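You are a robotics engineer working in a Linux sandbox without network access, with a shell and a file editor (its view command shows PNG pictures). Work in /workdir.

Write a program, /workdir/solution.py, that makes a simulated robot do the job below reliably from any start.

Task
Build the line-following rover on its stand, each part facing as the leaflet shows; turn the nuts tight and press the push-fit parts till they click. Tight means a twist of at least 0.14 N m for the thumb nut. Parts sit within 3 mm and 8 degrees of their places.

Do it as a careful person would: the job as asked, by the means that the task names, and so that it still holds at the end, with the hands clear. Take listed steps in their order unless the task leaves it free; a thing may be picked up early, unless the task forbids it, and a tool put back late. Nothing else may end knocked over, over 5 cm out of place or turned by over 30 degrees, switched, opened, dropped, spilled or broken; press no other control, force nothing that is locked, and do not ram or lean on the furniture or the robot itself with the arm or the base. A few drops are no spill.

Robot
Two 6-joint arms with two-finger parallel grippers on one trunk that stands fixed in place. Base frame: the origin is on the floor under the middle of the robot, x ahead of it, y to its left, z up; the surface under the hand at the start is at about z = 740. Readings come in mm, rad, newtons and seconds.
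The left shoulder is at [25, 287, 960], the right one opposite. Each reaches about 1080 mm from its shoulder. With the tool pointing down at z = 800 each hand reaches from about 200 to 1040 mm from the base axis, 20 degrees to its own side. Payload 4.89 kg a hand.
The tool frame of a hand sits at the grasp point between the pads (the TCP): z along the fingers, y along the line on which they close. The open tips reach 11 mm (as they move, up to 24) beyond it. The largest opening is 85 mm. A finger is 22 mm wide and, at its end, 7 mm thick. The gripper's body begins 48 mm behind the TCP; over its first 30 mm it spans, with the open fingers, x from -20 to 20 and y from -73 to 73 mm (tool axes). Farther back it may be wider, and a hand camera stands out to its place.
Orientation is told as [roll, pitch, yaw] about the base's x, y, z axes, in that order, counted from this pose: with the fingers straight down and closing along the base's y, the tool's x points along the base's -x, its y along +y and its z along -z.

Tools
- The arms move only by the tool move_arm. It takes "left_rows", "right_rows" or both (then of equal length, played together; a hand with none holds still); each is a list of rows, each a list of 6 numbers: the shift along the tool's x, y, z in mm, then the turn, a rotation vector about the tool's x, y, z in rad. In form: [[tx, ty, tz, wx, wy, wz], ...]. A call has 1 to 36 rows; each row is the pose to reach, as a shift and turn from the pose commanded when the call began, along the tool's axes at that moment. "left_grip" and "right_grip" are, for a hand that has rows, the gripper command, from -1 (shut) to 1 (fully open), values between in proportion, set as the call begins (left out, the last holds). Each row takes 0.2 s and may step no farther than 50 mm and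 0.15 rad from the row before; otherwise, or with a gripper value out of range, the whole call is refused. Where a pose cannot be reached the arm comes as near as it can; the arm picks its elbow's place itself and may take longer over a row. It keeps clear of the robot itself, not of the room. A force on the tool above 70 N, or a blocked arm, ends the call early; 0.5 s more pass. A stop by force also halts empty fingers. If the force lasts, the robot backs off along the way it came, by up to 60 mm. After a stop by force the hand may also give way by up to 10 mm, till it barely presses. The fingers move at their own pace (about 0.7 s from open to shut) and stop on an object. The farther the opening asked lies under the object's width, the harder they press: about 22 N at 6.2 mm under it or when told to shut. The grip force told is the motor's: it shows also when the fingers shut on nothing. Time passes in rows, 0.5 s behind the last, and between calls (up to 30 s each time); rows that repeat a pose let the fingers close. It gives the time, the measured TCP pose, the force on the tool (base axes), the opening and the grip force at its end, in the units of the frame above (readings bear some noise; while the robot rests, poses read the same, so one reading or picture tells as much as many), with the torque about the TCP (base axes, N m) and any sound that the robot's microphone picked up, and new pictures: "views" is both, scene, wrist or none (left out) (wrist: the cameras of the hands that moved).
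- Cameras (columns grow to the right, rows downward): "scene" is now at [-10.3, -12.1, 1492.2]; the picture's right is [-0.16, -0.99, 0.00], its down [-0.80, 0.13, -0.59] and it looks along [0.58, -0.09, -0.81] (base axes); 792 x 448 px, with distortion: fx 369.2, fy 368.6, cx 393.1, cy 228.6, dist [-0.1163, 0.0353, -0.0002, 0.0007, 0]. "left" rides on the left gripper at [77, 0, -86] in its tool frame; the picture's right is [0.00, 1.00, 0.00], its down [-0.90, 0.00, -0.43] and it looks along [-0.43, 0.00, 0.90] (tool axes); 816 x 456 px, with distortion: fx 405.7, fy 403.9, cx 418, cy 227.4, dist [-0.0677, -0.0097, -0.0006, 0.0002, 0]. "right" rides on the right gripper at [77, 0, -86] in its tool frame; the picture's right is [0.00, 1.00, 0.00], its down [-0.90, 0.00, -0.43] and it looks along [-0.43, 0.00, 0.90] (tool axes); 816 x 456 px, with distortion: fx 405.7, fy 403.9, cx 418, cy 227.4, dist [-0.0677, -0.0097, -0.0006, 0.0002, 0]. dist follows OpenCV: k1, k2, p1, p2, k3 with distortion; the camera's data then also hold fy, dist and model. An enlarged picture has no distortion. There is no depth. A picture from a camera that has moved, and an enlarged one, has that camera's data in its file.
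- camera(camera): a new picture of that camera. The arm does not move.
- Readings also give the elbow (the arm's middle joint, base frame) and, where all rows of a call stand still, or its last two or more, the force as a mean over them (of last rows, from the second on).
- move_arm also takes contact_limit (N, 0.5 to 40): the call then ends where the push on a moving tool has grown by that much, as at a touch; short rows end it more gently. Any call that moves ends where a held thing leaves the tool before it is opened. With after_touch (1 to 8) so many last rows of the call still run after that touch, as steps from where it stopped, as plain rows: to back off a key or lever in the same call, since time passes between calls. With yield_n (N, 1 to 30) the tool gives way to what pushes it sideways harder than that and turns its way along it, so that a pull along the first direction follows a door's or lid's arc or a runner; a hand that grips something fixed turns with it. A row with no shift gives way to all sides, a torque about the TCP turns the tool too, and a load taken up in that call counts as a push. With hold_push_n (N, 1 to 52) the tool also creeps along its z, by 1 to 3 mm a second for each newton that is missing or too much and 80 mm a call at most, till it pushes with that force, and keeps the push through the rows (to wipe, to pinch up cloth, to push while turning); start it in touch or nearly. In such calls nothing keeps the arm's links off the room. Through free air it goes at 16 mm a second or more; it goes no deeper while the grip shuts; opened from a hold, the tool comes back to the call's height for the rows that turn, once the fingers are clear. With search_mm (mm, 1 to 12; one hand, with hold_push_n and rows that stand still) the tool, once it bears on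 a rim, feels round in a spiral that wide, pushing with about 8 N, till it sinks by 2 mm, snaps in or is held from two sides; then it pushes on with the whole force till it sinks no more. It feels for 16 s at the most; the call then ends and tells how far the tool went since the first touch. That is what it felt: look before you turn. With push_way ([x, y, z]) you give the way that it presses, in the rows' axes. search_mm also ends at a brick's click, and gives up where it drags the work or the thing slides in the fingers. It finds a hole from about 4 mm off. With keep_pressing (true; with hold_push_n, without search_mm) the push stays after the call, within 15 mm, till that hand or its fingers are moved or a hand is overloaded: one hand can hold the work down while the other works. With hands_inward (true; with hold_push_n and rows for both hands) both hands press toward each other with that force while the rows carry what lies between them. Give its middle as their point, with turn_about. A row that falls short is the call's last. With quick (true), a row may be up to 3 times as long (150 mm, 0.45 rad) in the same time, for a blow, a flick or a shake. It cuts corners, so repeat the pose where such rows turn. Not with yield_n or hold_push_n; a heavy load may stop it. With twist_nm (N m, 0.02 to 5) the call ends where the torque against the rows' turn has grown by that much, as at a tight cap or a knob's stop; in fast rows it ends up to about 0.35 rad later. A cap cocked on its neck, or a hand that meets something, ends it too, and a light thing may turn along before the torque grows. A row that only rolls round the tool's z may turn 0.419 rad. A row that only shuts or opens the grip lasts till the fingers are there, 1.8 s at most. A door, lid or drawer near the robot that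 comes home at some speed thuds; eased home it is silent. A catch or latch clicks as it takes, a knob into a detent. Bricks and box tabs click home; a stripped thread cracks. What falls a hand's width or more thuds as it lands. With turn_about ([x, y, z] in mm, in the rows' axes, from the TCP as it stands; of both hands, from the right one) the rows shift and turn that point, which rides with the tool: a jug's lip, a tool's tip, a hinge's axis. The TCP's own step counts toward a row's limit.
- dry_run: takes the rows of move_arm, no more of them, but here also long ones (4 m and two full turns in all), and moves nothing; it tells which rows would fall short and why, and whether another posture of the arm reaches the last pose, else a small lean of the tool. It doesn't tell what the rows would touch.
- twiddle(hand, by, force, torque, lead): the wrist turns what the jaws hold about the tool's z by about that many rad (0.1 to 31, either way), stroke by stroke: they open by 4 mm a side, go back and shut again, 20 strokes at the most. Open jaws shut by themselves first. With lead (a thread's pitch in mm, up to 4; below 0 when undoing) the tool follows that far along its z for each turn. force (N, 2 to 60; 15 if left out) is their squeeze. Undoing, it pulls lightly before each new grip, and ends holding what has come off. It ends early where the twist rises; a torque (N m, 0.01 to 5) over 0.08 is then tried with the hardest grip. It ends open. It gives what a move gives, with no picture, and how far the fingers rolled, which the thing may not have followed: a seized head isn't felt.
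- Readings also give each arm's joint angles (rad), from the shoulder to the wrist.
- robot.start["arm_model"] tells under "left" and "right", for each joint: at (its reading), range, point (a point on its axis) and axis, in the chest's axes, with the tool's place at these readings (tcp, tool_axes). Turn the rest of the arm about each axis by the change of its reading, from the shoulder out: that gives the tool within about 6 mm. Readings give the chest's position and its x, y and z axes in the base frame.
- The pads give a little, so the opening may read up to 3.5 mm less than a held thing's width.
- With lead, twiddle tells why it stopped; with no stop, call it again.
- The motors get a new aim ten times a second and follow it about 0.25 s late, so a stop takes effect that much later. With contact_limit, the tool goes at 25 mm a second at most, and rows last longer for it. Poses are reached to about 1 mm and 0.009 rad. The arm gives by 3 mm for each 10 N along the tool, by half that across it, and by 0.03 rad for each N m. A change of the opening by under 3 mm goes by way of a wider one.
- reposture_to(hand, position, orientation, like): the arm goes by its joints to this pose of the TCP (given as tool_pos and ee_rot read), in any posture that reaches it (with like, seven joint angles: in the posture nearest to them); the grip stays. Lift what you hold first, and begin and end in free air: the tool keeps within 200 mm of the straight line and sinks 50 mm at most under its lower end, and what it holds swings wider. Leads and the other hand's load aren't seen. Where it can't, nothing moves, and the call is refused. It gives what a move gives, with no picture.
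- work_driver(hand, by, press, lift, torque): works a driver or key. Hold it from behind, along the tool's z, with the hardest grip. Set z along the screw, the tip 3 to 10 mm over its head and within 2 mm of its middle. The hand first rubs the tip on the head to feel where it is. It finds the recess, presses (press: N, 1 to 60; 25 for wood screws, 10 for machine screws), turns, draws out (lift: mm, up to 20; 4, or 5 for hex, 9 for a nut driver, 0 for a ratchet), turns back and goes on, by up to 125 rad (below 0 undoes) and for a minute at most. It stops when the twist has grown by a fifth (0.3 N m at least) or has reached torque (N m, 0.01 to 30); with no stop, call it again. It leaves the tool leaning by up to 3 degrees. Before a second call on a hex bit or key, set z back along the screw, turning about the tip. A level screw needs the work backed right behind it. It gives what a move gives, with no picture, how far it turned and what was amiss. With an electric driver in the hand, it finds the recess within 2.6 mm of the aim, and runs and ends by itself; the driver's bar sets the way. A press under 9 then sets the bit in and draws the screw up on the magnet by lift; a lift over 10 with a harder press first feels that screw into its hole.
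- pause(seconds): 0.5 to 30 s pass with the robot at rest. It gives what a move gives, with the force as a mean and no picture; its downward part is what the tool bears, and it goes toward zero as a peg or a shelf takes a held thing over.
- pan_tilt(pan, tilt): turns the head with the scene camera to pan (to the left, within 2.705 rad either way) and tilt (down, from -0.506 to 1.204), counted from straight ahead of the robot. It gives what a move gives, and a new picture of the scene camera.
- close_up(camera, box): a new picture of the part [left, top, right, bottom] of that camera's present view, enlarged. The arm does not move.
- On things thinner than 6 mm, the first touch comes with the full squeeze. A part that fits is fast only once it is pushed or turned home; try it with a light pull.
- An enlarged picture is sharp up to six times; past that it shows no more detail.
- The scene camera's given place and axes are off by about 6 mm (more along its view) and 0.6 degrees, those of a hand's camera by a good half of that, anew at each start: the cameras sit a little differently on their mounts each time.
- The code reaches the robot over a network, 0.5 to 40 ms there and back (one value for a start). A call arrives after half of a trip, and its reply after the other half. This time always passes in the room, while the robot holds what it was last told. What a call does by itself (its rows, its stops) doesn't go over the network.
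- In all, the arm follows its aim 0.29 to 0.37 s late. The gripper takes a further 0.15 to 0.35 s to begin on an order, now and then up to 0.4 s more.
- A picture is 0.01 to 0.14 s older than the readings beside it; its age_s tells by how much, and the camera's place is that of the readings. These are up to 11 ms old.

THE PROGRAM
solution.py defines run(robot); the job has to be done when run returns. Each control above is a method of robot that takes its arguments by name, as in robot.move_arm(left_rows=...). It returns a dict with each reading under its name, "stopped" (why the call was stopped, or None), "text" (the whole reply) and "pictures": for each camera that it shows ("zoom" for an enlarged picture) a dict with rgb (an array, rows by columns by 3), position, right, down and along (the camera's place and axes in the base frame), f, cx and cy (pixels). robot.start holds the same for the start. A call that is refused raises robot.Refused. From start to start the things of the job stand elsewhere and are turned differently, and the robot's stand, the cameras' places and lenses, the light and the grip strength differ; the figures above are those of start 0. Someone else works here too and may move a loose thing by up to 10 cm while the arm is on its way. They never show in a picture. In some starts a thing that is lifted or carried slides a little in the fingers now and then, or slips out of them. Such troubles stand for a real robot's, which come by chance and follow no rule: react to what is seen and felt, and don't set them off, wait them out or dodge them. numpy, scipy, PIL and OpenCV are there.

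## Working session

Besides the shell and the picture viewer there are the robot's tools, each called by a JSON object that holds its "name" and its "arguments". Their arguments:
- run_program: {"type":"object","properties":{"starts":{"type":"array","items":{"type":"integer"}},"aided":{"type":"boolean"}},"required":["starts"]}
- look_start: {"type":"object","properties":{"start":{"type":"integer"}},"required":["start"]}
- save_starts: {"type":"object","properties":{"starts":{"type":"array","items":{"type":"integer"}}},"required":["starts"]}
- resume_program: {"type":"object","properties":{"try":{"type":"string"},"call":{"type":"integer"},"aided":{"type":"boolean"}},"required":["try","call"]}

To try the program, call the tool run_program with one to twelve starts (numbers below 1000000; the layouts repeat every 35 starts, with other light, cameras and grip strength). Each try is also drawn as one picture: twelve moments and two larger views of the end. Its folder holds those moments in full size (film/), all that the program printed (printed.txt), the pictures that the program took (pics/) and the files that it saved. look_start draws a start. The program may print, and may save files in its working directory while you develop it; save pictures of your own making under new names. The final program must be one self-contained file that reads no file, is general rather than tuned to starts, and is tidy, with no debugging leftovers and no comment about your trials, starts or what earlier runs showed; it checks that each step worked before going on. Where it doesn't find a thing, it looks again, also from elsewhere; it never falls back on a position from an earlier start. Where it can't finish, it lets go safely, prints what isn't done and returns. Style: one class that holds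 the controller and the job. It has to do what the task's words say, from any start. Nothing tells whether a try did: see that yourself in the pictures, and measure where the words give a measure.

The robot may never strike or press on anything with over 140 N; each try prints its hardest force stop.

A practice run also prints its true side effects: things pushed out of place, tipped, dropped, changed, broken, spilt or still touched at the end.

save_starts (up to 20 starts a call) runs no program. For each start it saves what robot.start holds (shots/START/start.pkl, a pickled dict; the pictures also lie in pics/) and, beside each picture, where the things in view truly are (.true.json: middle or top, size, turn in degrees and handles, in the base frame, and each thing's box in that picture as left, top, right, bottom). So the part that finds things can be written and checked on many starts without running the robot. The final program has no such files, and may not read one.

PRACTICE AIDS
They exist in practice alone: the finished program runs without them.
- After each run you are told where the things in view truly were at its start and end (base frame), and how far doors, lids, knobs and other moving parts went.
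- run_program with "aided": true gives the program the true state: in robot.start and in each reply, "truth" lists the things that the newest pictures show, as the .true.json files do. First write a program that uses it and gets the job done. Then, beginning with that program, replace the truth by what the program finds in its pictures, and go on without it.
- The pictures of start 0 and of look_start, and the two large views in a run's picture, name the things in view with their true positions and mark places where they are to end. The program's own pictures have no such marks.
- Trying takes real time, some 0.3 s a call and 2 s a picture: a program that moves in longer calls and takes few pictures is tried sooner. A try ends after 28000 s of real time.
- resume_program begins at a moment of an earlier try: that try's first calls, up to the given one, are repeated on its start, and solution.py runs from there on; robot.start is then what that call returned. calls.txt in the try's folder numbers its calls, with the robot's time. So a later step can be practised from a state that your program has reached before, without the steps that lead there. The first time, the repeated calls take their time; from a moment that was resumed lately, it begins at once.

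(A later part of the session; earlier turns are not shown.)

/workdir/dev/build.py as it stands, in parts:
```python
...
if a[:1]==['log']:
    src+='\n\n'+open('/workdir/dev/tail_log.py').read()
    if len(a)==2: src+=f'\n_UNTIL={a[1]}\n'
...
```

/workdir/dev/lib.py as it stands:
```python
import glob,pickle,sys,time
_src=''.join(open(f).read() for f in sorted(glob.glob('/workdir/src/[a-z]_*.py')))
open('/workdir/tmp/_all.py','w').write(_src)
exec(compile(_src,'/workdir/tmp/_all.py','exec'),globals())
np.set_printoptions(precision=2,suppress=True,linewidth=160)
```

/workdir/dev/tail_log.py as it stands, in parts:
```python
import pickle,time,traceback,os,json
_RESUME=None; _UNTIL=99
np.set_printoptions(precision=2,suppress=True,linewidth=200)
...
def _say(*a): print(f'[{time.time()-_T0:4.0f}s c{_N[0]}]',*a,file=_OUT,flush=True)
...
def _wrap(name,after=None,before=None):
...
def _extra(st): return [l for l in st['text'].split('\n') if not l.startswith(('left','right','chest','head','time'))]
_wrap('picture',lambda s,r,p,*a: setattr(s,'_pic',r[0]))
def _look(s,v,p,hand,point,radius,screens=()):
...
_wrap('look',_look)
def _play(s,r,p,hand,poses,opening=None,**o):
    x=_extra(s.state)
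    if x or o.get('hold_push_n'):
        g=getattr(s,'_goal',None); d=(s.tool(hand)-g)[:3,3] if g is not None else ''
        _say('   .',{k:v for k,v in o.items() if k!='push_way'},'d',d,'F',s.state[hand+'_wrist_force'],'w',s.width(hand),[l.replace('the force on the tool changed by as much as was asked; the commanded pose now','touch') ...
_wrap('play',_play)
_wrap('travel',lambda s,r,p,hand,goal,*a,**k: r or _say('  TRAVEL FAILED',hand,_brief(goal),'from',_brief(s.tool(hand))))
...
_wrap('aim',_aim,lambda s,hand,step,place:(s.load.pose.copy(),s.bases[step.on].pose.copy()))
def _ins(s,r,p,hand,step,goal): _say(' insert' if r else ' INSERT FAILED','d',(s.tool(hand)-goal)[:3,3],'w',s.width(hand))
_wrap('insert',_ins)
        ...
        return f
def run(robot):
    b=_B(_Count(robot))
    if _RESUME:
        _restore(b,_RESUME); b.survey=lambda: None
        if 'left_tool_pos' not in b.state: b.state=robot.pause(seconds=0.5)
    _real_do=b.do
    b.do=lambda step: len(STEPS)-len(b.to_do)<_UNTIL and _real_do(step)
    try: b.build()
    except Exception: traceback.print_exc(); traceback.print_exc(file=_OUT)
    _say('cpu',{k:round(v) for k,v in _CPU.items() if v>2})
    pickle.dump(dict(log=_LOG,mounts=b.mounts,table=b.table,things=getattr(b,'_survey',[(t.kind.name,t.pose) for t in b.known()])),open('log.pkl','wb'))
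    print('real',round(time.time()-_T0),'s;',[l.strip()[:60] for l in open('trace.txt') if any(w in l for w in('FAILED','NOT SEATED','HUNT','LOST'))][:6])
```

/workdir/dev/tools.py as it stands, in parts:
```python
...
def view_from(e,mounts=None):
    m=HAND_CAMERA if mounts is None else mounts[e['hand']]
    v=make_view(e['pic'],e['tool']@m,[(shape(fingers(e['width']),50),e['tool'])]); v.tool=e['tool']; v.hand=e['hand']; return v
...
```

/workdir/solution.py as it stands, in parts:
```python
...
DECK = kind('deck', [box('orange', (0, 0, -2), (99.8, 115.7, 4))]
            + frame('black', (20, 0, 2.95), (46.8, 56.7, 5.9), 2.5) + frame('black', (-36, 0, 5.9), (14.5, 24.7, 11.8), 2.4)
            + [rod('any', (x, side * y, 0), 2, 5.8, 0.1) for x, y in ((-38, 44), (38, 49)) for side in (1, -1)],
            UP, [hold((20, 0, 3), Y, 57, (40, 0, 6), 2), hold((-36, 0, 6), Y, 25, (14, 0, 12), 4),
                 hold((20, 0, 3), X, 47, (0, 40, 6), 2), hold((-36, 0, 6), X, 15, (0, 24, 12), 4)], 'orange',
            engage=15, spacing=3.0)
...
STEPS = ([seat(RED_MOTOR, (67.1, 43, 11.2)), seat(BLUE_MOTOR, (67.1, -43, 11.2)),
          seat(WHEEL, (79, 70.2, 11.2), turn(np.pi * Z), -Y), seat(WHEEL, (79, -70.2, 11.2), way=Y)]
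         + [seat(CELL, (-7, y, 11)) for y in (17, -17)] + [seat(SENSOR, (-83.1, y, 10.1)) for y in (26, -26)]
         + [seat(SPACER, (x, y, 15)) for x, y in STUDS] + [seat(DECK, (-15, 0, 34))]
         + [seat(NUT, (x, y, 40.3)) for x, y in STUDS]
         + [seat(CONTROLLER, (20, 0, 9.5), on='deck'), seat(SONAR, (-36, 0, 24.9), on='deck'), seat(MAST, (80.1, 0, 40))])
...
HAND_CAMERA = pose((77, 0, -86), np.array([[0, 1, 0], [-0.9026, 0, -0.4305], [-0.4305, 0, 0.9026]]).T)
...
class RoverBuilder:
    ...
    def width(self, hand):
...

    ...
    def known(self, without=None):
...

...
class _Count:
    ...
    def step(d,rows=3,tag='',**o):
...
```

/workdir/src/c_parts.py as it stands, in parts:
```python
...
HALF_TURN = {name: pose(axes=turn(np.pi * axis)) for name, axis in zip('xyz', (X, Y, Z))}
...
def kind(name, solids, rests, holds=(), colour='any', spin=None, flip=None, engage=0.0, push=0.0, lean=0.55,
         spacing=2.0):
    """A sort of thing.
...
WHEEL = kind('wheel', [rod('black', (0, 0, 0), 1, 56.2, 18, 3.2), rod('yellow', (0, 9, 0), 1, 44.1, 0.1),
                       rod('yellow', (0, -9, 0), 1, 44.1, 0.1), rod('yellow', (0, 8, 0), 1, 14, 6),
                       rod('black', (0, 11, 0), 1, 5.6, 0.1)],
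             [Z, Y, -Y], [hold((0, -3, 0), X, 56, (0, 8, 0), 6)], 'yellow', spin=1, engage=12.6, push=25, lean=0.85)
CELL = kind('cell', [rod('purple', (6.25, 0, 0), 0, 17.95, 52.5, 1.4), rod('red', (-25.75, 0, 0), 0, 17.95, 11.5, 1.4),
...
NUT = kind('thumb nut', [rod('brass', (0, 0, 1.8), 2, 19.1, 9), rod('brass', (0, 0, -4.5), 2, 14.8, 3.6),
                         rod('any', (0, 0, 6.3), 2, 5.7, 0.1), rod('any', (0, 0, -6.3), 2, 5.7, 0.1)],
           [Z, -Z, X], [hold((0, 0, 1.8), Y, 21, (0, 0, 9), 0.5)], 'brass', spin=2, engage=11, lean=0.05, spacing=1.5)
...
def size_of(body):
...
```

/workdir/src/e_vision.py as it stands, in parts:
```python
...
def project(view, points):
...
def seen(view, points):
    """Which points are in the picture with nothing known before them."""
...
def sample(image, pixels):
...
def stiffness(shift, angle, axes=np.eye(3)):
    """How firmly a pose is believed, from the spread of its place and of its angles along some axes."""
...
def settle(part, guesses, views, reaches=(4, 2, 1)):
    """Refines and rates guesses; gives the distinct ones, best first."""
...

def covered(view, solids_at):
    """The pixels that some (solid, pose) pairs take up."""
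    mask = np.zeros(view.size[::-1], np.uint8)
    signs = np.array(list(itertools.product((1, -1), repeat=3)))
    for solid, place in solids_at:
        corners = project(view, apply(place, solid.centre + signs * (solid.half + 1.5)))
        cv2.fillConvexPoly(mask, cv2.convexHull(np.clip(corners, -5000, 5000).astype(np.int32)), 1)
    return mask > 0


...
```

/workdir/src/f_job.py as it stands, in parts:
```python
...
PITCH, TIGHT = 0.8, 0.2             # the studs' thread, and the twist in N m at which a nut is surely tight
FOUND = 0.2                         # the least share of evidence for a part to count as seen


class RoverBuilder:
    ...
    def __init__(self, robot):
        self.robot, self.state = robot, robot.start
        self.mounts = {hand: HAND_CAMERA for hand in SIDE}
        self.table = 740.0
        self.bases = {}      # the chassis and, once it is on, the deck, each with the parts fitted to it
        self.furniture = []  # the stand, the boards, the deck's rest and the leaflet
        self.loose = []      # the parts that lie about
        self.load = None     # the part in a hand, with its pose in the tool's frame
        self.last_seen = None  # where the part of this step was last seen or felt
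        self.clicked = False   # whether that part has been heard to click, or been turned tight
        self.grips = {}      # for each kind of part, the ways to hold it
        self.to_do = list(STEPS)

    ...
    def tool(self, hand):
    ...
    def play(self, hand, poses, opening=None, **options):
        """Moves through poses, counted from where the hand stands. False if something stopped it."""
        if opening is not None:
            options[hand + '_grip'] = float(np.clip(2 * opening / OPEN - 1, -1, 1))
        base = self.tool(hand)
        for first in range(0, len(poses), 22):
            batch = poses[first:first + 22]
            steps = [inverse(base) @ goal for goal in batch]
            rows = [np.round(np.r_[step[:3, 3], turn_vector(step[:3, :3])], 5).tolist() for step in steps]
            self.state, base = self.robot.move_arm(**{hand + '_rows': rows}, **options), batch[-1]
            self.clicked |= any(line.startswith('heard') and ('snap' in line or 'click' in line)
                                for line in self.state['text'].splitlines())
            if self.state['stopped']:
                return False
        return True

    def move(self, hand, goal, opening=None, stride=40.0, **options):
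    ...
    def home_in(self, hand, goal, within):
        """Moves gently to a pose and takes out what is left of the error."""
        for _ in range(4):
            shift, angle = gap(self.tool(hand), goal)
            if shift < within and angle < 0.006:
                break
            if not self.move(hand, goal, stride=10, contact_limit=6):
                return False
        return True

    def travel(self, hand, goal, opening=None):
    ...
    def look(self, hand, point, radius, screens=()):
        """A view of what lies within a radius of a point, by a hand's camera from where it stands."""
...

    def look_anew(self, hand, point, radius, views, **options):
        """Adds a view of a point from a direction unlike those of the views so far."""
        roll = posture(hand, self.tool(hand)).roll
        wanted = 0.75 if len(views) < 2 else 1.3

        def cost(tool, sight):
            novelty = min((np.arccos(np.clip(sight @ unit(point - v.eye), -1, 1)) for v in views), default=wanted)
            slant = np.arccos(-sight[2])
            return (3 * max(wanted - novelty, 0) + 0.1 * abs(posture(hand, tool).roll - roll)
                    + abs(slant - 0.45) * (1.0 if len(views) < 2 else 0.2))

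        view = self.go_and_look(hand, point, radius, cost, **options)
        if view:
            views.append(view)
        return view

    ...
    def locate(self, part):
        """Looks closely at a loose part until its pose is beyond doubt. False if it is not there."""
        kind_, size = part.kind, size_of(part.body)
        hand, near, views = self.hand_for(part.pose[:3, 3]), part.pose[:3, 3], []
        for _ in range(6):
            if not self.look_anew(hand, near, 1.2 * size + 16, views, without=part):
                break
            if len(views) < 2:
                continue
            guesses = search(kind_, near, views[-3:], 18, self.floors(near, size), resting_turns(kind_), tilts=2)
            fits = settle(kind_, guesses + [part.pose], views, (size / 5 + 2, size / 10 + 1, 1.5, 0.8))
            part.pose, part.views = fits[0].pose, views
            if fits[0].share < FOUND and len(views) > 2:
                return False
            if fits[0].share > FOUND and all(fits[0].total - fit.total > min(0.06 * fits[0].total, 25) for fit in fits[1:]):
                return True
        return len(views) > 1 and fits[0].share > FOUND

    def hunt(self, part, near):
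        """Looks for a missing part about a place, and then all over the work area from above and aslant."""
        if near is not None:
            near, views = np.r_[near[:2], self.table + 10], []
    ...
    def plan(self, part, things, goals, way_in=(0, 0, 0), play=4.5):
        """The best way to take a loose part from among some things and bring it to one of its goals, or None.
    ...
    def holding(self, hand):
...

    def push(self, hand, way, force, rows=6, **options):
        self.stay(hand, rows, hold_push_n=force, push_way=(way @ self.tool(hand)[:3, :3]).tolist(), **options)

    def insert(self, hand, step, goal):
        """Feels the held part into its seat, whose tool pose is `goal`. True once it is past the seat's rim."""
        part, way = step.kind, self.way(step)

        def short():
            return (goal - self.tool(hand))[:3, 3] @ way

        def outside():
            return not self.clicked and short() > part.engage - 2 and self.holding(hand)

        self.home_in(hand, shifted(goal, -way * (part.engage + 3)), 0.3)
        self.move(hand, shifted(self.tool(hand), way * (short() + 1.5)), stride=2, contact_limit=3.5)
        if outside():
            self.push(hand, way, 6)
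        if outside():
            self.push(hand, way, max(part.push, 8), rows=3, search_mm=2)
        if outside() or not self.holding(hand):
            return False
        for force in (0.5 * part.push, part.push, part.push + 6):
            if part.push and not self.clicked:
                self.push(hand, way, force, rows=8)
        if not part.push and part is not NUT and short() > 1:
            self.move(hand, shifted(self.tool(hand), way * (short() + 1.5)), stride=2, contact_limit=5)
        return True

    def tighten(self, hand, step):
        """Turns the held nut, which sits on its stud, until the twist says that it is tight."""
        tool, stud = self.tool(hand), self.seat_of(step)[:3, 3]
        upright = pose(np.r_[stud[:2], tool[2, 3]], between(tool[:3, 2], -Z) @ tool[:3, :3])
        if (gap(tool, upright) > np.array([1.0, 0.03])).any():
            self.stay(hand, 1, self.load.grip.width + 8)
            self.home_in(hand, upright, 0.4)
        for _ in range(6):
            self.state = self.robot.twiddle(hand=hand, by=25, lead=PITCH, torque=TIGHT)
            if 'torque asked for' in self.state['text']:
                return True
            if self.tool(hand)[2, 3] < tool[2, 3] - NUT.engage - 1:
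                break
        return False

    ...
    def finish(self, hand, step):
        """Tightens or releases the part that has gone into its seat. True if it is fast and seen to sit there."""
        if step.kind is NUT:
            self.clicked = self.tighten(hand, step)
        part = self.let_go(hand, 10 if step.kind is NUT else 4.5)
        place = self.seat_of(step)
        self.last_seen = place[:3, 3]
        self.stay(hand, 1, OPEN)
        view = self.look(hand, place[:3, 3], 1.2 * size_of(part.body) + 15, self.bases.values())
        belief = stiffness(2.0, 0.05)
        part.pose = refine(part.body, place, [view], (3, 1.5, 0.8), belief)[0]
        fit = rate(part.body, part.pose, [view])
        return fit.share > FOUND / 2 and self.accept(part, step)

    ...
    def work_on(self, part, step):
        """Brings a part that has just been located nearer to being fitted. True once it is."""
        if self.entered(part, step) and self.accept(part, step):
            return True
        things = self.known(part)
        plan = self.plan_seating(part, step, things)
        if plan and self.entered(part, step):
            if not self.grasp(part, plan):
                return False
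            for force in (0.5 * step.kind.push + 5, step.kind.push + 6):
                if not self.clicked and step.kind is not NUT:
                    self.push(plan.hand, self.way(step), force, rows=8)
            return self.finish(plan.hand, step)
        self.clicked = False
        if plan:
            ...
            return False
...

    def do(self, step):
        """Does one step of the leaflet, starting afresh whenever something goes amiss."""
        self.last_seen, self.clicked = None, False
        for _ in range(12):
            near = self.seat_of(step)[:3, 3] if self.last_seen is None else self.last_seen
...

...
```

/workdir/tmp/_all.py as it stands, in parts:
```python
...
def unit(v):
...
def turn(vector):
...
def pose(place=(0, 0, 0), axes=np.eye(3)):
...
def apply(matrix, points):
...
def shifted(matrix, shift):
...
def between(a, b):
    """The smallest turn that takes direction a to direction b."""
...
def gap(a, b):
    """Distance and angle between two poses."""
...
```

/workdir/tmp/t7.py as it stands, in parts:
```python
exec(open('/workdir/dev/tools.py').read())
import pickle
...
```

```bash
cd /workdir && cp -r src tmp/src_ctx3
python - <<'E'
import re
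p='/workdir/src/f_job.py'; s=open(p).read()
def rep(a,b,c=1):
    global s
    assert s.count(a)>=1,a
    s=s.replace(a,b) if c==0 else s.replace(a,b,c)
rep("""FOUND = 0.2                         # the least share of evidence for a part to count as seen
""","""FOUND = 0.2                         # the least share of evidence for a part to count as seen
ATTEMPTS = 12                       # how often a step is begun afresh
""")
rep("""            self.clicked |= any(line.startswith('heard') and ('snap' in line or 'click' in line)
                                for line in self.state['text'].splitlines())
            if self.state['stopped']:
                return False
        return True
""","""            self.listen()
            if self.state['stopped']:
                return False
        return True

    def listen(self):
        heard = ' '.join(line for line in self.state['text'].splitlines() if line.startswith('heard'))
        self.clicked |= 'snap' in heard or 'click' in heard
        self.popped |= 'pop' in heard
""")
rep("""        self.grips = {}      #""","""        self.popped = False    # whether something has been heard to pop out of its seat
        self.grips = {}      #""")
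rep("""        for _ in range(4):
            shift, angle = gap(self.tool(hand), goal)
            if shift < within and angle < 0.006:
                break
            if not self.move(hand, goal, stride=10, contact_limit=6):
                return False
        return True
""","""        for _ in range(5):
            shift, angle = gap(self.tool(hand), goal)
            if shift < within and angle < 0.006:
                break
            if not self.move(hand, goal, stride=10, contact_limit=6):
                return False
        return True

    def resistance(self, hand, way):
        return -np.dot(self.state.get(hand + '_mean force', self.state[hand + '_wrist_force']), way)

    def nudge(self, hand, shift):
        self.play(hand, [shifted(self.tool(hand), shift)] * 3)

    def advance(self, hand, way, length, most):
        \"\"\"Feels its way forward by `length`, or until a click or a resistance of `most`; then takes the push off.\"\"\"
        start, left, rows = self.tool(hand), length, []
        while left > 0:
            left = max(left - np.clip(left / 8, 0.7, 3), 0)
            rows.append(shifted(start, way * (length - left)))
        if rows and self.play(hand, rows, contact_limit=2.5):
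            return
        for _ in range(50):
            gone = (self.tool(hand) - start)[:3, 3] @ way
            if self.clicked or self.popped or self.resistance(hand, way) > most or gone > length - 0.5:
                break
            self.nudge(hand, way * max(most / 20, 0.6))
        for _ in range(4):
            if self.resistance(hand, way) > 2.5:
                self.nudge(hand, -way * self.resistance(hand, way) / 4)
""")
a=s.index("    def push(self, hand"); b=s.index("    def tighten(self")
s=s[:a]+'''    def insert(self, hand, step, goal):
        """Feels the held part into its seat, whose tool pose is `goal`. True once it is past the seat's rim."""
        part, way = step.kind, self.way(step)
        inside = part.engage - (5.5 if part is WHEEL else 2)

        def short():
            return (goal - self.tool(hand))[:3, 3] @ way

        for peck in range(10):
            aside = turn(way * 2.4 * peck) @ np.cross(way, X) * 0.45 * np.sqrt(peck)
            if short() < part.engage + 1:
                self.nudge(hand, way * (short() - part.engage - 2))
            self.home_in(hand, shifted(goal, aside - way * (part.engage + 2)), 0.35)
            self.advance(hand, way, short() - inside + 1.5, 5.5)
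            if not self.holding(hand):
                return False
            if self.clicked or short() < inside:
                break
        else:
            return False
        if part is not NUT and not self.clicked:
            self.advance(hand, way, short() + (6 if part.push else 2), part.push or 8)
        return True

'''+s[b:]
rep("""            for force in (0.5 * step.kind.push + 5, step.kind.push + 6):
                if not self.clicked and step.kind is not NUT:
                    self.push(plan.hand, self.way(step), force, rows=8)
""","""            if not self.clicked and step.kind is not NUT:
                self.advance(plan.hand, self.way(step), step.kind.engage + 4, step.kind.push + 6)
""")
rep("""        self.last_seen, self.clicked = None, False
        for _ in range(12):""","""        self.last_seen, self.clicked, self.popped = None, False, False
        for _ in range(ATTEMPTS):""")
# wheel sides
rep("""    def look_anew(self, hand, point, radius, views, **options):
        \"\"\"Adds a view of a point from a direction unlike those of the views so far.\"\"\"
""","""    def look_anew(self, hand, point, radius, views, axis=None, **options):
        \"\"\"Adds a view of a point from a direction unlike those of the views so far, and roughly along an axis.\"\"\"
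""")
rep("""                    + abs(slant - 0.45) * (1.0 if len(views) < 2 else 0.2))
""","""                    + abs(slant - 0.45) * (1.0 if len(views) < 2 else 0.2)
                    + (0 if axis is None else 6 * max(0.65 - abs(sight @ axis), 0)))
""")
rep("""            if not self.look_anew(hand, near, 1.2 * size + 16, views, without=part):
                break
""","""            axis = part.pose[:3, 1] if kind_ is WHEEL and views else None
            if not self.look_anew(hand, near, 1.2 * size + 16, views, axis, without=part):
                break
""")
rep("""            part.pose, part.views = fits[0].pose, views
            if fits[0].share < FOUND and len(views) > 2:
                return False
""","""            part.pose, part.views = fits[0].pose, views
            if fits[0].share < FOUND and len(views) > 2:
                return False
            if kind_ is WHEEL:
                sided = by_its_hole(part.pose, views)
                if sided is None:
                    continue
                fits = settle(kind_, [sided], views, (1.5, 0.8))
                part.pose = fits[0].pose
""")
rep("""        view = self.look(hand, place[:3, 3], 1.2 * size_of(part.body) + 15, self.bases.values())
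        belief = stiffness(2.0, 0.05)
""","""        view = self.look(hand, place[:3, 3], 1.2 * size_of(part.body) + 15, self.bases.values())
        belief = stiffness((2, 2, 0.15), 0.05, between(Z, place[:3, 3] - view.eye))
""")
open(p,'w').write(s)
p='/workdir/src/e_vision.py'; s=open(p).read()
rep("""def covered(view""",'''def by_its_hole(place, views):
    """A wheel's pose, turned round if its hub's hole is on the other side. None if no view shows a face well."""
    view = max(views, key=lambda view: abs(unit(view.eye - place[:3, 3]) @ place[:3, 1]))
    facing = unit(view.eye - place[:3, 3]) @ place[:3, 1]
    place = place if facing > 0 else place @ HALF_TURN['z']
    ring = np.array([turn(Y * k * np.pi / 6) @ X for k in range(12)])
    points = apply(place, np.array([0.8, 1.6, 4.9])[:, None, None] * ring + 11 * Y)
    if abs(facing) < 0.55 or not seen(view, points[2]).all():
        return None
    light = sample(view.rgb, project(view, points))[..., :2].mean(2)
    return place if np.percentile(light[:2], 30) < 0.68 * np.median(light[2]) else place @ HALF_TURN['z']


def covered(view''')
open(p,'w').write(s)
p='/workdir/src/c_parts.py'; s=open(p).read()
rep("engage=12.6, push=25","engage=12.6, push=14")
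open(p,'w').write(s)
E
grep -n "push" src/f_job.py
```

```text
82:        """Feels its way forward by `length`, or until a click or a resistance of `most`; then takes the push off."""
598:            self.advance(hand, way, short() + (6 if part.push else 2), part.push or 8)
652:        if shift > 2.4 or angle > 0.11 or ((step.kind.push or step.kind is NUT) and not self.clicked):
686:                self.advance(plan.hand, self.way(step), step.kind.engage + 4, step.kind.push + 6)
```

```bash
cd /workdir && python - <<'E'
p='/workdir/dev/tail_log.py'; s=open(p).read()
def rep(a,b):
    global s
    assert a in s,a
    s=s.replace(a,b,1)
rep("_wrap('picture',lambda s,r,p,*a: setattr(s,'_pic',r[0]))","_wrap('picture',lambda s,r,p,*a: setattr(s,'_pic',{**r[0],'rgb':cv2.imencode('.jpg',r[0]['rgb'],[1,97,cv2.IMWRITE_JPEG_SAMPLING_FACTOR,cv2.IMWRITE_JPEG_SAMPLING_FACTOR_444])[1]}))")
a=s.index("def _play("); b=s.index("_wrap('play',_play)")
s=s[:a]+'''_CREEP=[None]
def _d(s,hand):
    g=getattr(s,'_goal',None); return (s.tool(hand)-g)[:3,3].round(1) if g is not None else s.tool(hand)[:3,3]
def _play(s,r,p,hand,poses,opening=None,**o):
    x=[('touch' if 'as was asked' in l else l[:130]) for l in _extra(s.state)]
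    if _CREEP[0] is not None:
        way=_CREEP[0][0]; _CREEP[0].append(f"{-_d(s,hand)@way:.1f}:{s.resistance(hand,way):.0f}"+''.join('!'+l.replace('heard: ','') for l in x))
    elif x: _say('   .',o,'d',_d(s,hand),'F',s.state[hand+'_wrist_force'],'w',s.width(hand),x)
def _adv0(s,hand,way,length,most): _CREEP[0]=[way]; return _d(s,hand)
def _adv(s,r,p,hand,way,length,most):
    _say('   adv',most,p,' '.join(_CREEP[0][1:]),_d(s,hand),'F',s.state[hand+'_wrist_force'],'w',s.width(hand)); _CREEP[0]=None
_wrap('advance',_adv,_adv0)
'''+s[b:]
rep("def _ins(s,r,p,hand,step,goal): _say(' insert' if r else ' INSERT FAILED','d',(s.tool(hand)-goal)[:3,3],'w',s.width(hand))","def _ins(s,r,p,hand,step,goal): r or _say(' INSERT FAILED')")
rep("    b.do=lambda step: len(STEPS)-len(b.to_do)<_UNTIL and _real_do(step)\n","""    def _dev_do(step):
        if len(STEPS)-len(b.to_do)>=_UNTIL or time.time()-_T0>_LIMIT: return False
        try: ok=_real_do(step)
        except RuntimeError as e:
            if not _SKIP: raise
            _say('ERROR',e); ok=False
        if not ok: _say('STEP FAILED'); print('failed',len(STEPS)-len(b.to_do),step.kind.name)
        _dump(b)
        return ok or (_SKIP and step.kind is not DECK)
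    b.do=_dev_do
""")
rep("_RESUME=None; _UNTIL=99","_RESUME=None; _UNTIL=99; _SKIP=True; _LIMIT=2600; ATTEMPTS=4")
rep("""    pickle.dump(dict(log=_LOG,mounts=b.mounts,table=b.table,things=getattr(b,'_survey',[(t.kind.name,t.pose) for t in b.known()])),open('log.pkl','wb'))
""","    _dump(b)\n")
rep("def run(robot):","""def _dump(b): pickle.dump(dict(log=_LOG,mounts=b.mounts,table=b.table,things=getattr(b,'_survey',[(t.kind.name,t.pose) for t in b.known()])),open('log.pkl','wb'))
def run(robot):""")
rep("[l.strip()[:60] for l in open('trace.txt') if any(w in l for w in('FAILED','NOT SEATED','HUNT','LOST'))][:6])","{w:n for w in('FAILED','NOT SEATED','HUNT','LOST','pop','thud','RELAY') if (n:=open('trace.txt').read().count(w))})")
open(p,'w').write(s)
p='/workdir/dev/tools.py'; s=open(p).read()
rep("    m=HAND_CAMERA if mounts","    if e['pic']['rgb'].ndim<3: e={**e,'pic':{**e['pic'],'rgb':cv2.imdecode(e['pic']['rgb'],1)}}\n    m=HAND_CAMERA if mounts")
open(p,'w').write(s)
E
python dev/build.py log && python - <<'E'
import importlib.util,time
t=time.time(); import os; os.chdir('/workdir/tmp')
sp=importlib.util.spec_from_file_location('s','/workdir/solution.py'); m=importlib.util.module_from_spec(sp); sp.loader.exec_module(m); print(time.time()-t)
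import numpy as np,cv2
print(cv2.imencode('.jpg',np.zeros((10,10,3),np.uint8),[1,97,cv2.IMWRITE_JPEG_SAMPLING_FACTOR,cv2.IMWRITE_JPEG_SAMPLING_FACTOR_444])[1].shape)
import resource; print(resource.getrusage(0).ru_maxrss/1e3)
E
```

```text
1756 lines
1.9805138111114502
(636,)
158.192
```

{"name": "run_program", "arguments": {"starts": [0,2,3,4]}}

```text
start 0: the program ran to its end; ended at 1869 s after 851 calls; force stops 0; side effects: none; picture: runs/016_start0/film.png
truly, at the start (base frame, mm): long spacer middle [440.0, 47.0, 755.0], turned -31.0 degrees; long spacer middle [716.0, 307.0, 755.0], turned 11.0 degrees; long spacer middle [451.0, 333.0, 763.0], turned 57.0 degrees; long spacer middle [437.0, 86.0, 755.0], turned 141.0 degrees; top deck middle [841.0, 284.0, 755.0], turned -81.0 degrees; gear motor middle [400.0, 141.0, 750.0], turned -52.0 degrees; rover wheel middle [590.0, 145.0, 776.0], turned -174.0 degrees; line sensor middle [436.0, 295.0, 758.0], turned -158.0 degrees; gear motor middle [495.0, -305.0, 759.0], turned -179.0 degrees; rover wheel middle [590.0, -165.0, 776.0], turned -175.0 degrees; line sensor middle [397.0, -91.0, 750.0], turned -79.0 degrees; battery cell middle [644.0, 245.0, 757.0], turned 152.0 degrees; battery cell middle [426.0, 0.0, 749.0], turned -65.0 degrees; thumb nut middle [669.0, -150.0, 746.0], turned -95.0 degrees; thumb nut middle [555.0, -357.0, 754.0], turned 36.0 degrees; thumb nut middle [677.0, -315.0, 746.0], turned -126.0 degrees
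truly, at the end (base frame, mm): long spacer middle [535.0, 39.0, 792.0], turned 76.0 degrees; long spacer middle [611.0, 35.0, 790.0], turned -176.0 degrees; long spacer middle [599.0, -62.0, 788.0], turned 13.0 degrees; long spacer middle [524.0, -48.0, 790.0], turned 72.0 degrees; top deck middle [568.0, -9.0, 813.0], turned -97.0 degrees; gear motor middle [571.0, -256.0, 759.0], turned 72.0 degrees; rover wheel middle [478.0, -211.0, 776.0], turned -180.0 degrees; line sensor middle [451.0, 159.0, 755.0], turned 46.0 degrees; gear motor middle [644.0, -62.0, 786.0], turned -97.0 degrees; rover wheel middle [652.0, -90.0, 780.0], turned 88.0 degrees; line sensor middle [503.0, 25.0, 788.0], turned -97.0 degrees; battery cell middle [573.0, -27.0, 786.0], turned -96.0 degrees; battery cell middle [577.0, 7.0, 787.0], turned -96.0 degrees; thumb nut middle [535.0, 39.0, 817.0], turned -82.0 degrees; thumb nut middle [555.0, -357.0, 754.0], turned 36.0 degrees; thumb nut middle [677.0, -315.0, 746.0], turned -126.0 degrees
failed 0 red motor
failed 2 wheel
failed 3 wheel
failed 7 line sensor
Traceback (most recent call last):
  File "solution.py", line 1752, in run
    try: b.build()
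         ~~~~~~~^^
  File "solution.py", line 1626, in build
    while self.to_do and self.do(self.to_do[0]):
                         ~~~~~~~^^^^^^^^^^^^^^^
  File "solution.py", line 1744, in _dev_do
    try: ok=_real_do(step)
            ~~~~~~~~^^^^^^
  File "solution.py", line 1650, in g
    t=time.process_time(); r=f(self,*a,**k); _CPU[name]=_CPU.get(name,0)+time.process_time()-t
                             ~^^^^^^^^^^^^^
  File "solution.py", line 1619, in do
    elif self.work_on(part, step):
         ~~~~~~~~~~~~^^^^^^^^^^^^
  File "solution.py", line 1587, in work_on
    return self.finish(plan.hand, step)
           ~~~~~~~~~~~^^^^^^^^^^^^^^^^^
  File "solution.py", line 1650, in g
    t=time.process_time(); r=f(self,*a,**k); _CPU[name]=_CPU.get(name,0)+time.process_time()-t
                             ~^^^^^^^^^^^^^
  File "solution.py", line 1538, in finish
    self.clicked = self.tighten(hand, step)
                   ~~~~~~~~~~~~^^^^^^^^^^^^
  File "solution.py", line 1651, in g
    if after: after(self,r,pre,*a,**k)
              ~~~~~^^^^^^^^^^^^^^^^^^^
  File "solution.py", line 1698, in <lambda>
    _wrap('tighten',lambda s,r,p,hand,*a: _say(' tighten',r,(s.tool(hand)-s._goal)[:3,3],_extra(s.state)))
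                                                             ~~~~~~~~~~~~^~~~~~~~
TypeError: unsupported operand type(s) for -: 'float' and 'NoneType'
real 2123 s; {'FAILED': 17, 'NOT SEATED': 5, 'HUNT': 5, 'LOST': 2, 'pop': 1, 'thud': 1, 'RELAY': 2}

start 2: the program ran to its end; ended at 1761 s after 699 calls; force stops 0; side effects: rover nut is still touched; picture: runs/016_start2/film.png
truly, at the start (base frame, mm): long spacer middle [401.0, 312.0, 755.0], turned -101.0 degrees; long spacer middle [427.0, 35.0, 755.0], turned 45.0 degrees; long spacer middle [453.0, 83.0, 755.0], turned -135.0 degrees; long spacer middle [396.0, 251.0, 755.0], turned -36.0 degrees; top deck middle [838.0, 353.0, 755.0], turned 51.0 degrees; gear motor middle [529.0, 215.0, 759.0], turned -169.0 degrees; rover wheel middle [590.0, 245.0, 776.0], turned -175.0 degrees; line sensor middle [559.0, 404.0, 758.0], turned 78.0 degrees; gear motor middle [528.0, -10.0, 752.0], turned -97.0 degrees; rover wheel middle [590.0, -65.0, 776.0], turned -175.0 degrees; line sensor middle [409.0, -165.0, 747.0], turned -115.0 degrees; battery cell middle [427.0, 181.0, 749.0], turned -115.0 degrees; battery cell middle [460.0, 481.0, 754.0], turned -176.0 degrees; thumb nut middle [683.0, -170.0, 746.0], turned 21.0 degrees; thumb nut middle [539.0, -250.0, 754.0], turned -31.0 degrees; thumb nut middle [476.0, -138.0, 754.0], turned 6.0 degrees
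truly, at the end (base frame, mm): long spacer middle [608.0, 41.0, 787.0], turned -136.0 degrees; long spacer middle [533.0, 46.0, 787.0], turned 171.0 degrees; long spacer middle [533.0, 134.0, 787.0], turned -82.0 degrees; long spacer middle [609.0, 139.0, 787.0], turned -81.0 degrees; top deck middle [570.0, 90.0, 810.0], turned -90.0 degrees; gear motor middle [653.0, 133.0, 783.0], turned -90.0 degrees; rover wheel middle [665.0, 160.0, 783.0], turned 178.0 degrees; line sensor middle [503.0, 116.0, 782.0], turned 90.0 degrees; gear motor middle [653.0, 47.0, 783.0], turned -90.0 degrees; rover wheel middle [503.0, -76.0, 775.0], turned 180.0 degrees; line sensor middle [409.0, -165.0, 747.0], turned -115.0 degrees; battery cell middle [579.0, 107.0, 784.0], turned -90.0 degrees; battery cell middle [579.0, 73.0, 784.0], turned -90.0 degrees; thumb nut middle [533.0, 46.0, 813.0], turned -5.0 degrees; thumb nut middle [539.0, -250.0, 754.0], turned -31.0 degrees; thumb nut middle [533.0, 134.0, 812.0], turned 122.0 degrees
failed 3 wheel
failed 7 line sensor
Traceback (most recent call last):
  File "solution.py", line 1752, in run
    try: b.build()
         ~~~~~~~^^
  File "solution.py", line 1626, in build
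    while self.to_do and self.do(self.to_do[0]):
                         ~~~~~~~^^^^^^^^^^^^^^^
  File "solution.py", line 1744, in _dev_do
    try: ok=_real_do(step)
            ~~~~~~~~^^^^^^
  File "solution.py", line 1650, in g
    t=time.process_time(); r=f(self,*a,**k); _CPU[name]=_CPU.get(name,0)+time.process_time()-t
                             ~^^^^^^^^^^^^^
  File "solution.py", line 1619, in do
    elif self.work_on(part, step):
         ~~~~~~~~~~~~^^^^^^^^^^^^
  File "solution.py", line 1587, in work_on
    return self.finish(plan.hand, step)
           ~~~~~~~~~~~^^^^^^^^^^^^^^^^^
  File "solution.py", line 1650, in g
    t=time.process_time(); r=f(self,*a,**k); _CPU[name]=_CPU.get(name,0)+time.process_time()-t
                             ~^^^^^^^^^^^^^
  File "solution.py", line 1538, in finish
    self.clicked = self.tighten(hand, step)
                   ~~~~~~~~~~~~^^^^^^^^^^^^
  File "solution.py", line 1651, in g
    if after: after(self,r,pre,*a,**k)
              ~~~~~^^^^^^^^^^^^^^^^^^^
  File "solution.py", line 1698, in <lambda>
    _wrap('tighten',lambda s,r,p,hand,*a: _say(' tighten',r,(s.tool(hand)-s._goal)[:3,3],_extra(s.state)))
                                                             ~~~~~~~~~~~~^~~~~~~~
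TypeError: unsupported operand type(s) for -: 'float' and 'NoneType'
real 1947 s; {'FAILED': 11, 'NOT SEATED': 2, 'RELAY': 4}

start 3: the program ran to its end; ended at 44 s after 22 calls; force stops 0; side effects: none; picture: runs/016_start3/film.png
truly, at the start (base frame, mm): long spacer middle [840.0, 514.0, 755.0], turned -66.0 degrees; long spacer middle [586.0, 173.0, 755.0], turned -90.0 degrees; long spacer middle [566.0, 506.0, 755.0], turned 109.0 degrees; long spacer middle [577.0, 306.0, 763.0], turned 3.0 degrees; top deck middle [998.0, 359.0, 755.0], turned 43.0 degrees; gear motor middle [560.0, 129.0, 751.0], turned 103.0 degrees; rover wheel middle [740.0, 295.0, 776.0], turned -178.0 degrees; line sensor middle [889.0, 518.0, 750.0], turned -20.0 degrees; gear motor middle [562.0, -95.0, 757.0], turned -69.0 degrees; rover wheel middle [740.0, -15.0, 776.0], turned -175.0 degrees; line sensor middle [843.0, -213.0, 750.0], turned -27.0 degrees; battery cell middle [869.0, 351.0, 749.0], turned 143.0 degrees; battery cell middle [585.0, 448.0, 757.0], turned 15.0 degrees; thumb nut middle [548.0, -177.0, 746.0], turned -9.0 degrees; thumb nut middle [833.0, 16.0, 746.0], turned -108.0 degrees; thumb nut middle [590.0, 13.0, 754.0], turned 83.0 degrees
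truly, at the end (base frame, mm): long spacer middle [840.0, 514.0, 755.0], turned -66.0 degrees; long spacer middle [586.0, 173.0, 755.0], turned -90.0 degrees; long spacer middle [566.0, 506.0, 755.0], turned 109.0 degrees; long spacer middle [577.0, 306.0, 763.0], turned 3.0 degrees; top deck middle [998.0, 359.0, 755.0], turned 43.0 degrees; gear motor middle [560.0, 129.0, 751.0], turned 103.0 degrees; rover wheel middle [740.0, 295.0, 776.0], turned -178.0 degrees; line sensor middle [889.0, 518.0, 750.0], turned -20.0 degrees; gear motor middle [562.0, -95.0, 757.0], turned -69.0 degrees; rover wheel middle [740.0, -15.0, 776.0], turned -175.0 degrees; line sensor middle [843.0, -213.0, 750.0], turned -27.0 degrees; battery cell middle [869.0, 351.0, 749.0], turned 143.0 degrees; battery cell middle [585.0, 448.0, 757.0], turned 15.0 degrees; thumb nut middle [548.0, -177.0, 746.0], turned -9.0 degrees; thumb nut middle [833.0, 16.0, 746.0], turned -108.0 degrees; thumb nut middle [590.0, 13.0, 754.0], turned 83.0 degrees
Stopped: the right camera gets too few views of the chassis
Not done: red motor, blue motor, wheel, wheel, cell, cell, line sensor, line sensor, spacer, spacer, spacer, spacer, deck, thumb nut, thumb nut, thumb nut, thumb nut, controller, sonar, mast
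real 40 s; {}

start 4: the program ran to its end; ended at 42 s after 21 calls; force stops 0; side effects: none; picture: runs/016_start4/film.png
truly, at the start (base frame, mm): long spacer middle [490.0, 364.0, 755.0], turned -20.0 degrees; long spacer middle [488.0, 168.0, 755.0], turned -24.0 degrees; long spacer middle [899.0, 146.0, 755.0], turned 98.0 degrees; long spacer middle [625.0, 421.0, 755.0], turned 23.0 degrees; top deck middle [837.0, 369.0, 748.0], turned 135.0 degrees; gear motor middle [534.0, 377.0, 759.0], turned 9.0 degrees; rover wheel middle [688.0, 194.0, 776.0], turned -178.0 degrees; line sensor middle [742.0, 132.0, 747.0], turned -63.0 degrees; gear motor middle [642.0, -62.0, 756.0], turned 135.0 degrees; rover wheel middle [690.0, -115.0, 776.0], turned -175.0 degrees; line sensor middle [707.0, -285.0, 758.0], turned 111.0 degrees; battery cell middle [526.0, 256.0, 757.0], turned -18.0 degrees; battery cell middle [587.0, 431.0, 754.0], turned 9.0 degrees; thumb nut middle [644.0, -167.0, 754.0], turned 58.0 degrees; thumb nut middle [601.0, -422.0, 746.0], turned 148.0 degrees; thumb nut middle [782.0, -51.0, 746.0], turned 104.0 degrees
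truly, at the end (base frame, mm): long spacer middle [490.0, 364.0, 755.0], turned -20.0 degrees; long spacer middle [488.0, 168.0, 755.0], turned -24.0 degrees; long spacer middle [899.0, 146.0, 755.0], turned 98.0 degrees; long spacer middle [625.0, 421.0, 755.0], turned 23.0 degrees; top deck middle [837.0, 369.0, 748.0], turned 135.0 degrees; gear motor middle [534.0, 377.0, 759.0], turned 9.0 degrees; rover wheel middle [688.0, 194.0, 776.0], turned -178.0 degrees; line sensor middle [742.0, 132.0, 747.0], turned -63.0 degrees; gear motor middle [642.0, -62.0, 756.0], turned 135.0 degrees; rover wheel middle [690.0, -115.0, 776.0], turned -175.0 degrees; battery cell middle [526.0, 256.0, 757.0], turned -18.0 degrees; battery cell middle [587.0, 431.0, 754.0], turned 9.0 degrees; thumb nut middle [782.0, -51.0, 746.0], turned 104.0 degrees; thumb nut middle [488.0, -119.0, 746.0], turned 88.0 degrees; control module middle [750.0, -184.0, 756.0], turned 84.0 degrees; distance sensor middle [538.0, 114.0, 758.0], turned -110.0 degrees
Stopped: the right camera gets too few views of the chassis
Not done: red motor, blue motor, wheel, wheel, cell, cell, line sensor, line sensor, spacer, spacer, spacer, spacer, deck, thumb nut, thumb nut, thumb nut, thumb nut, controller, sonar, mast
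real 39 s; {}
```

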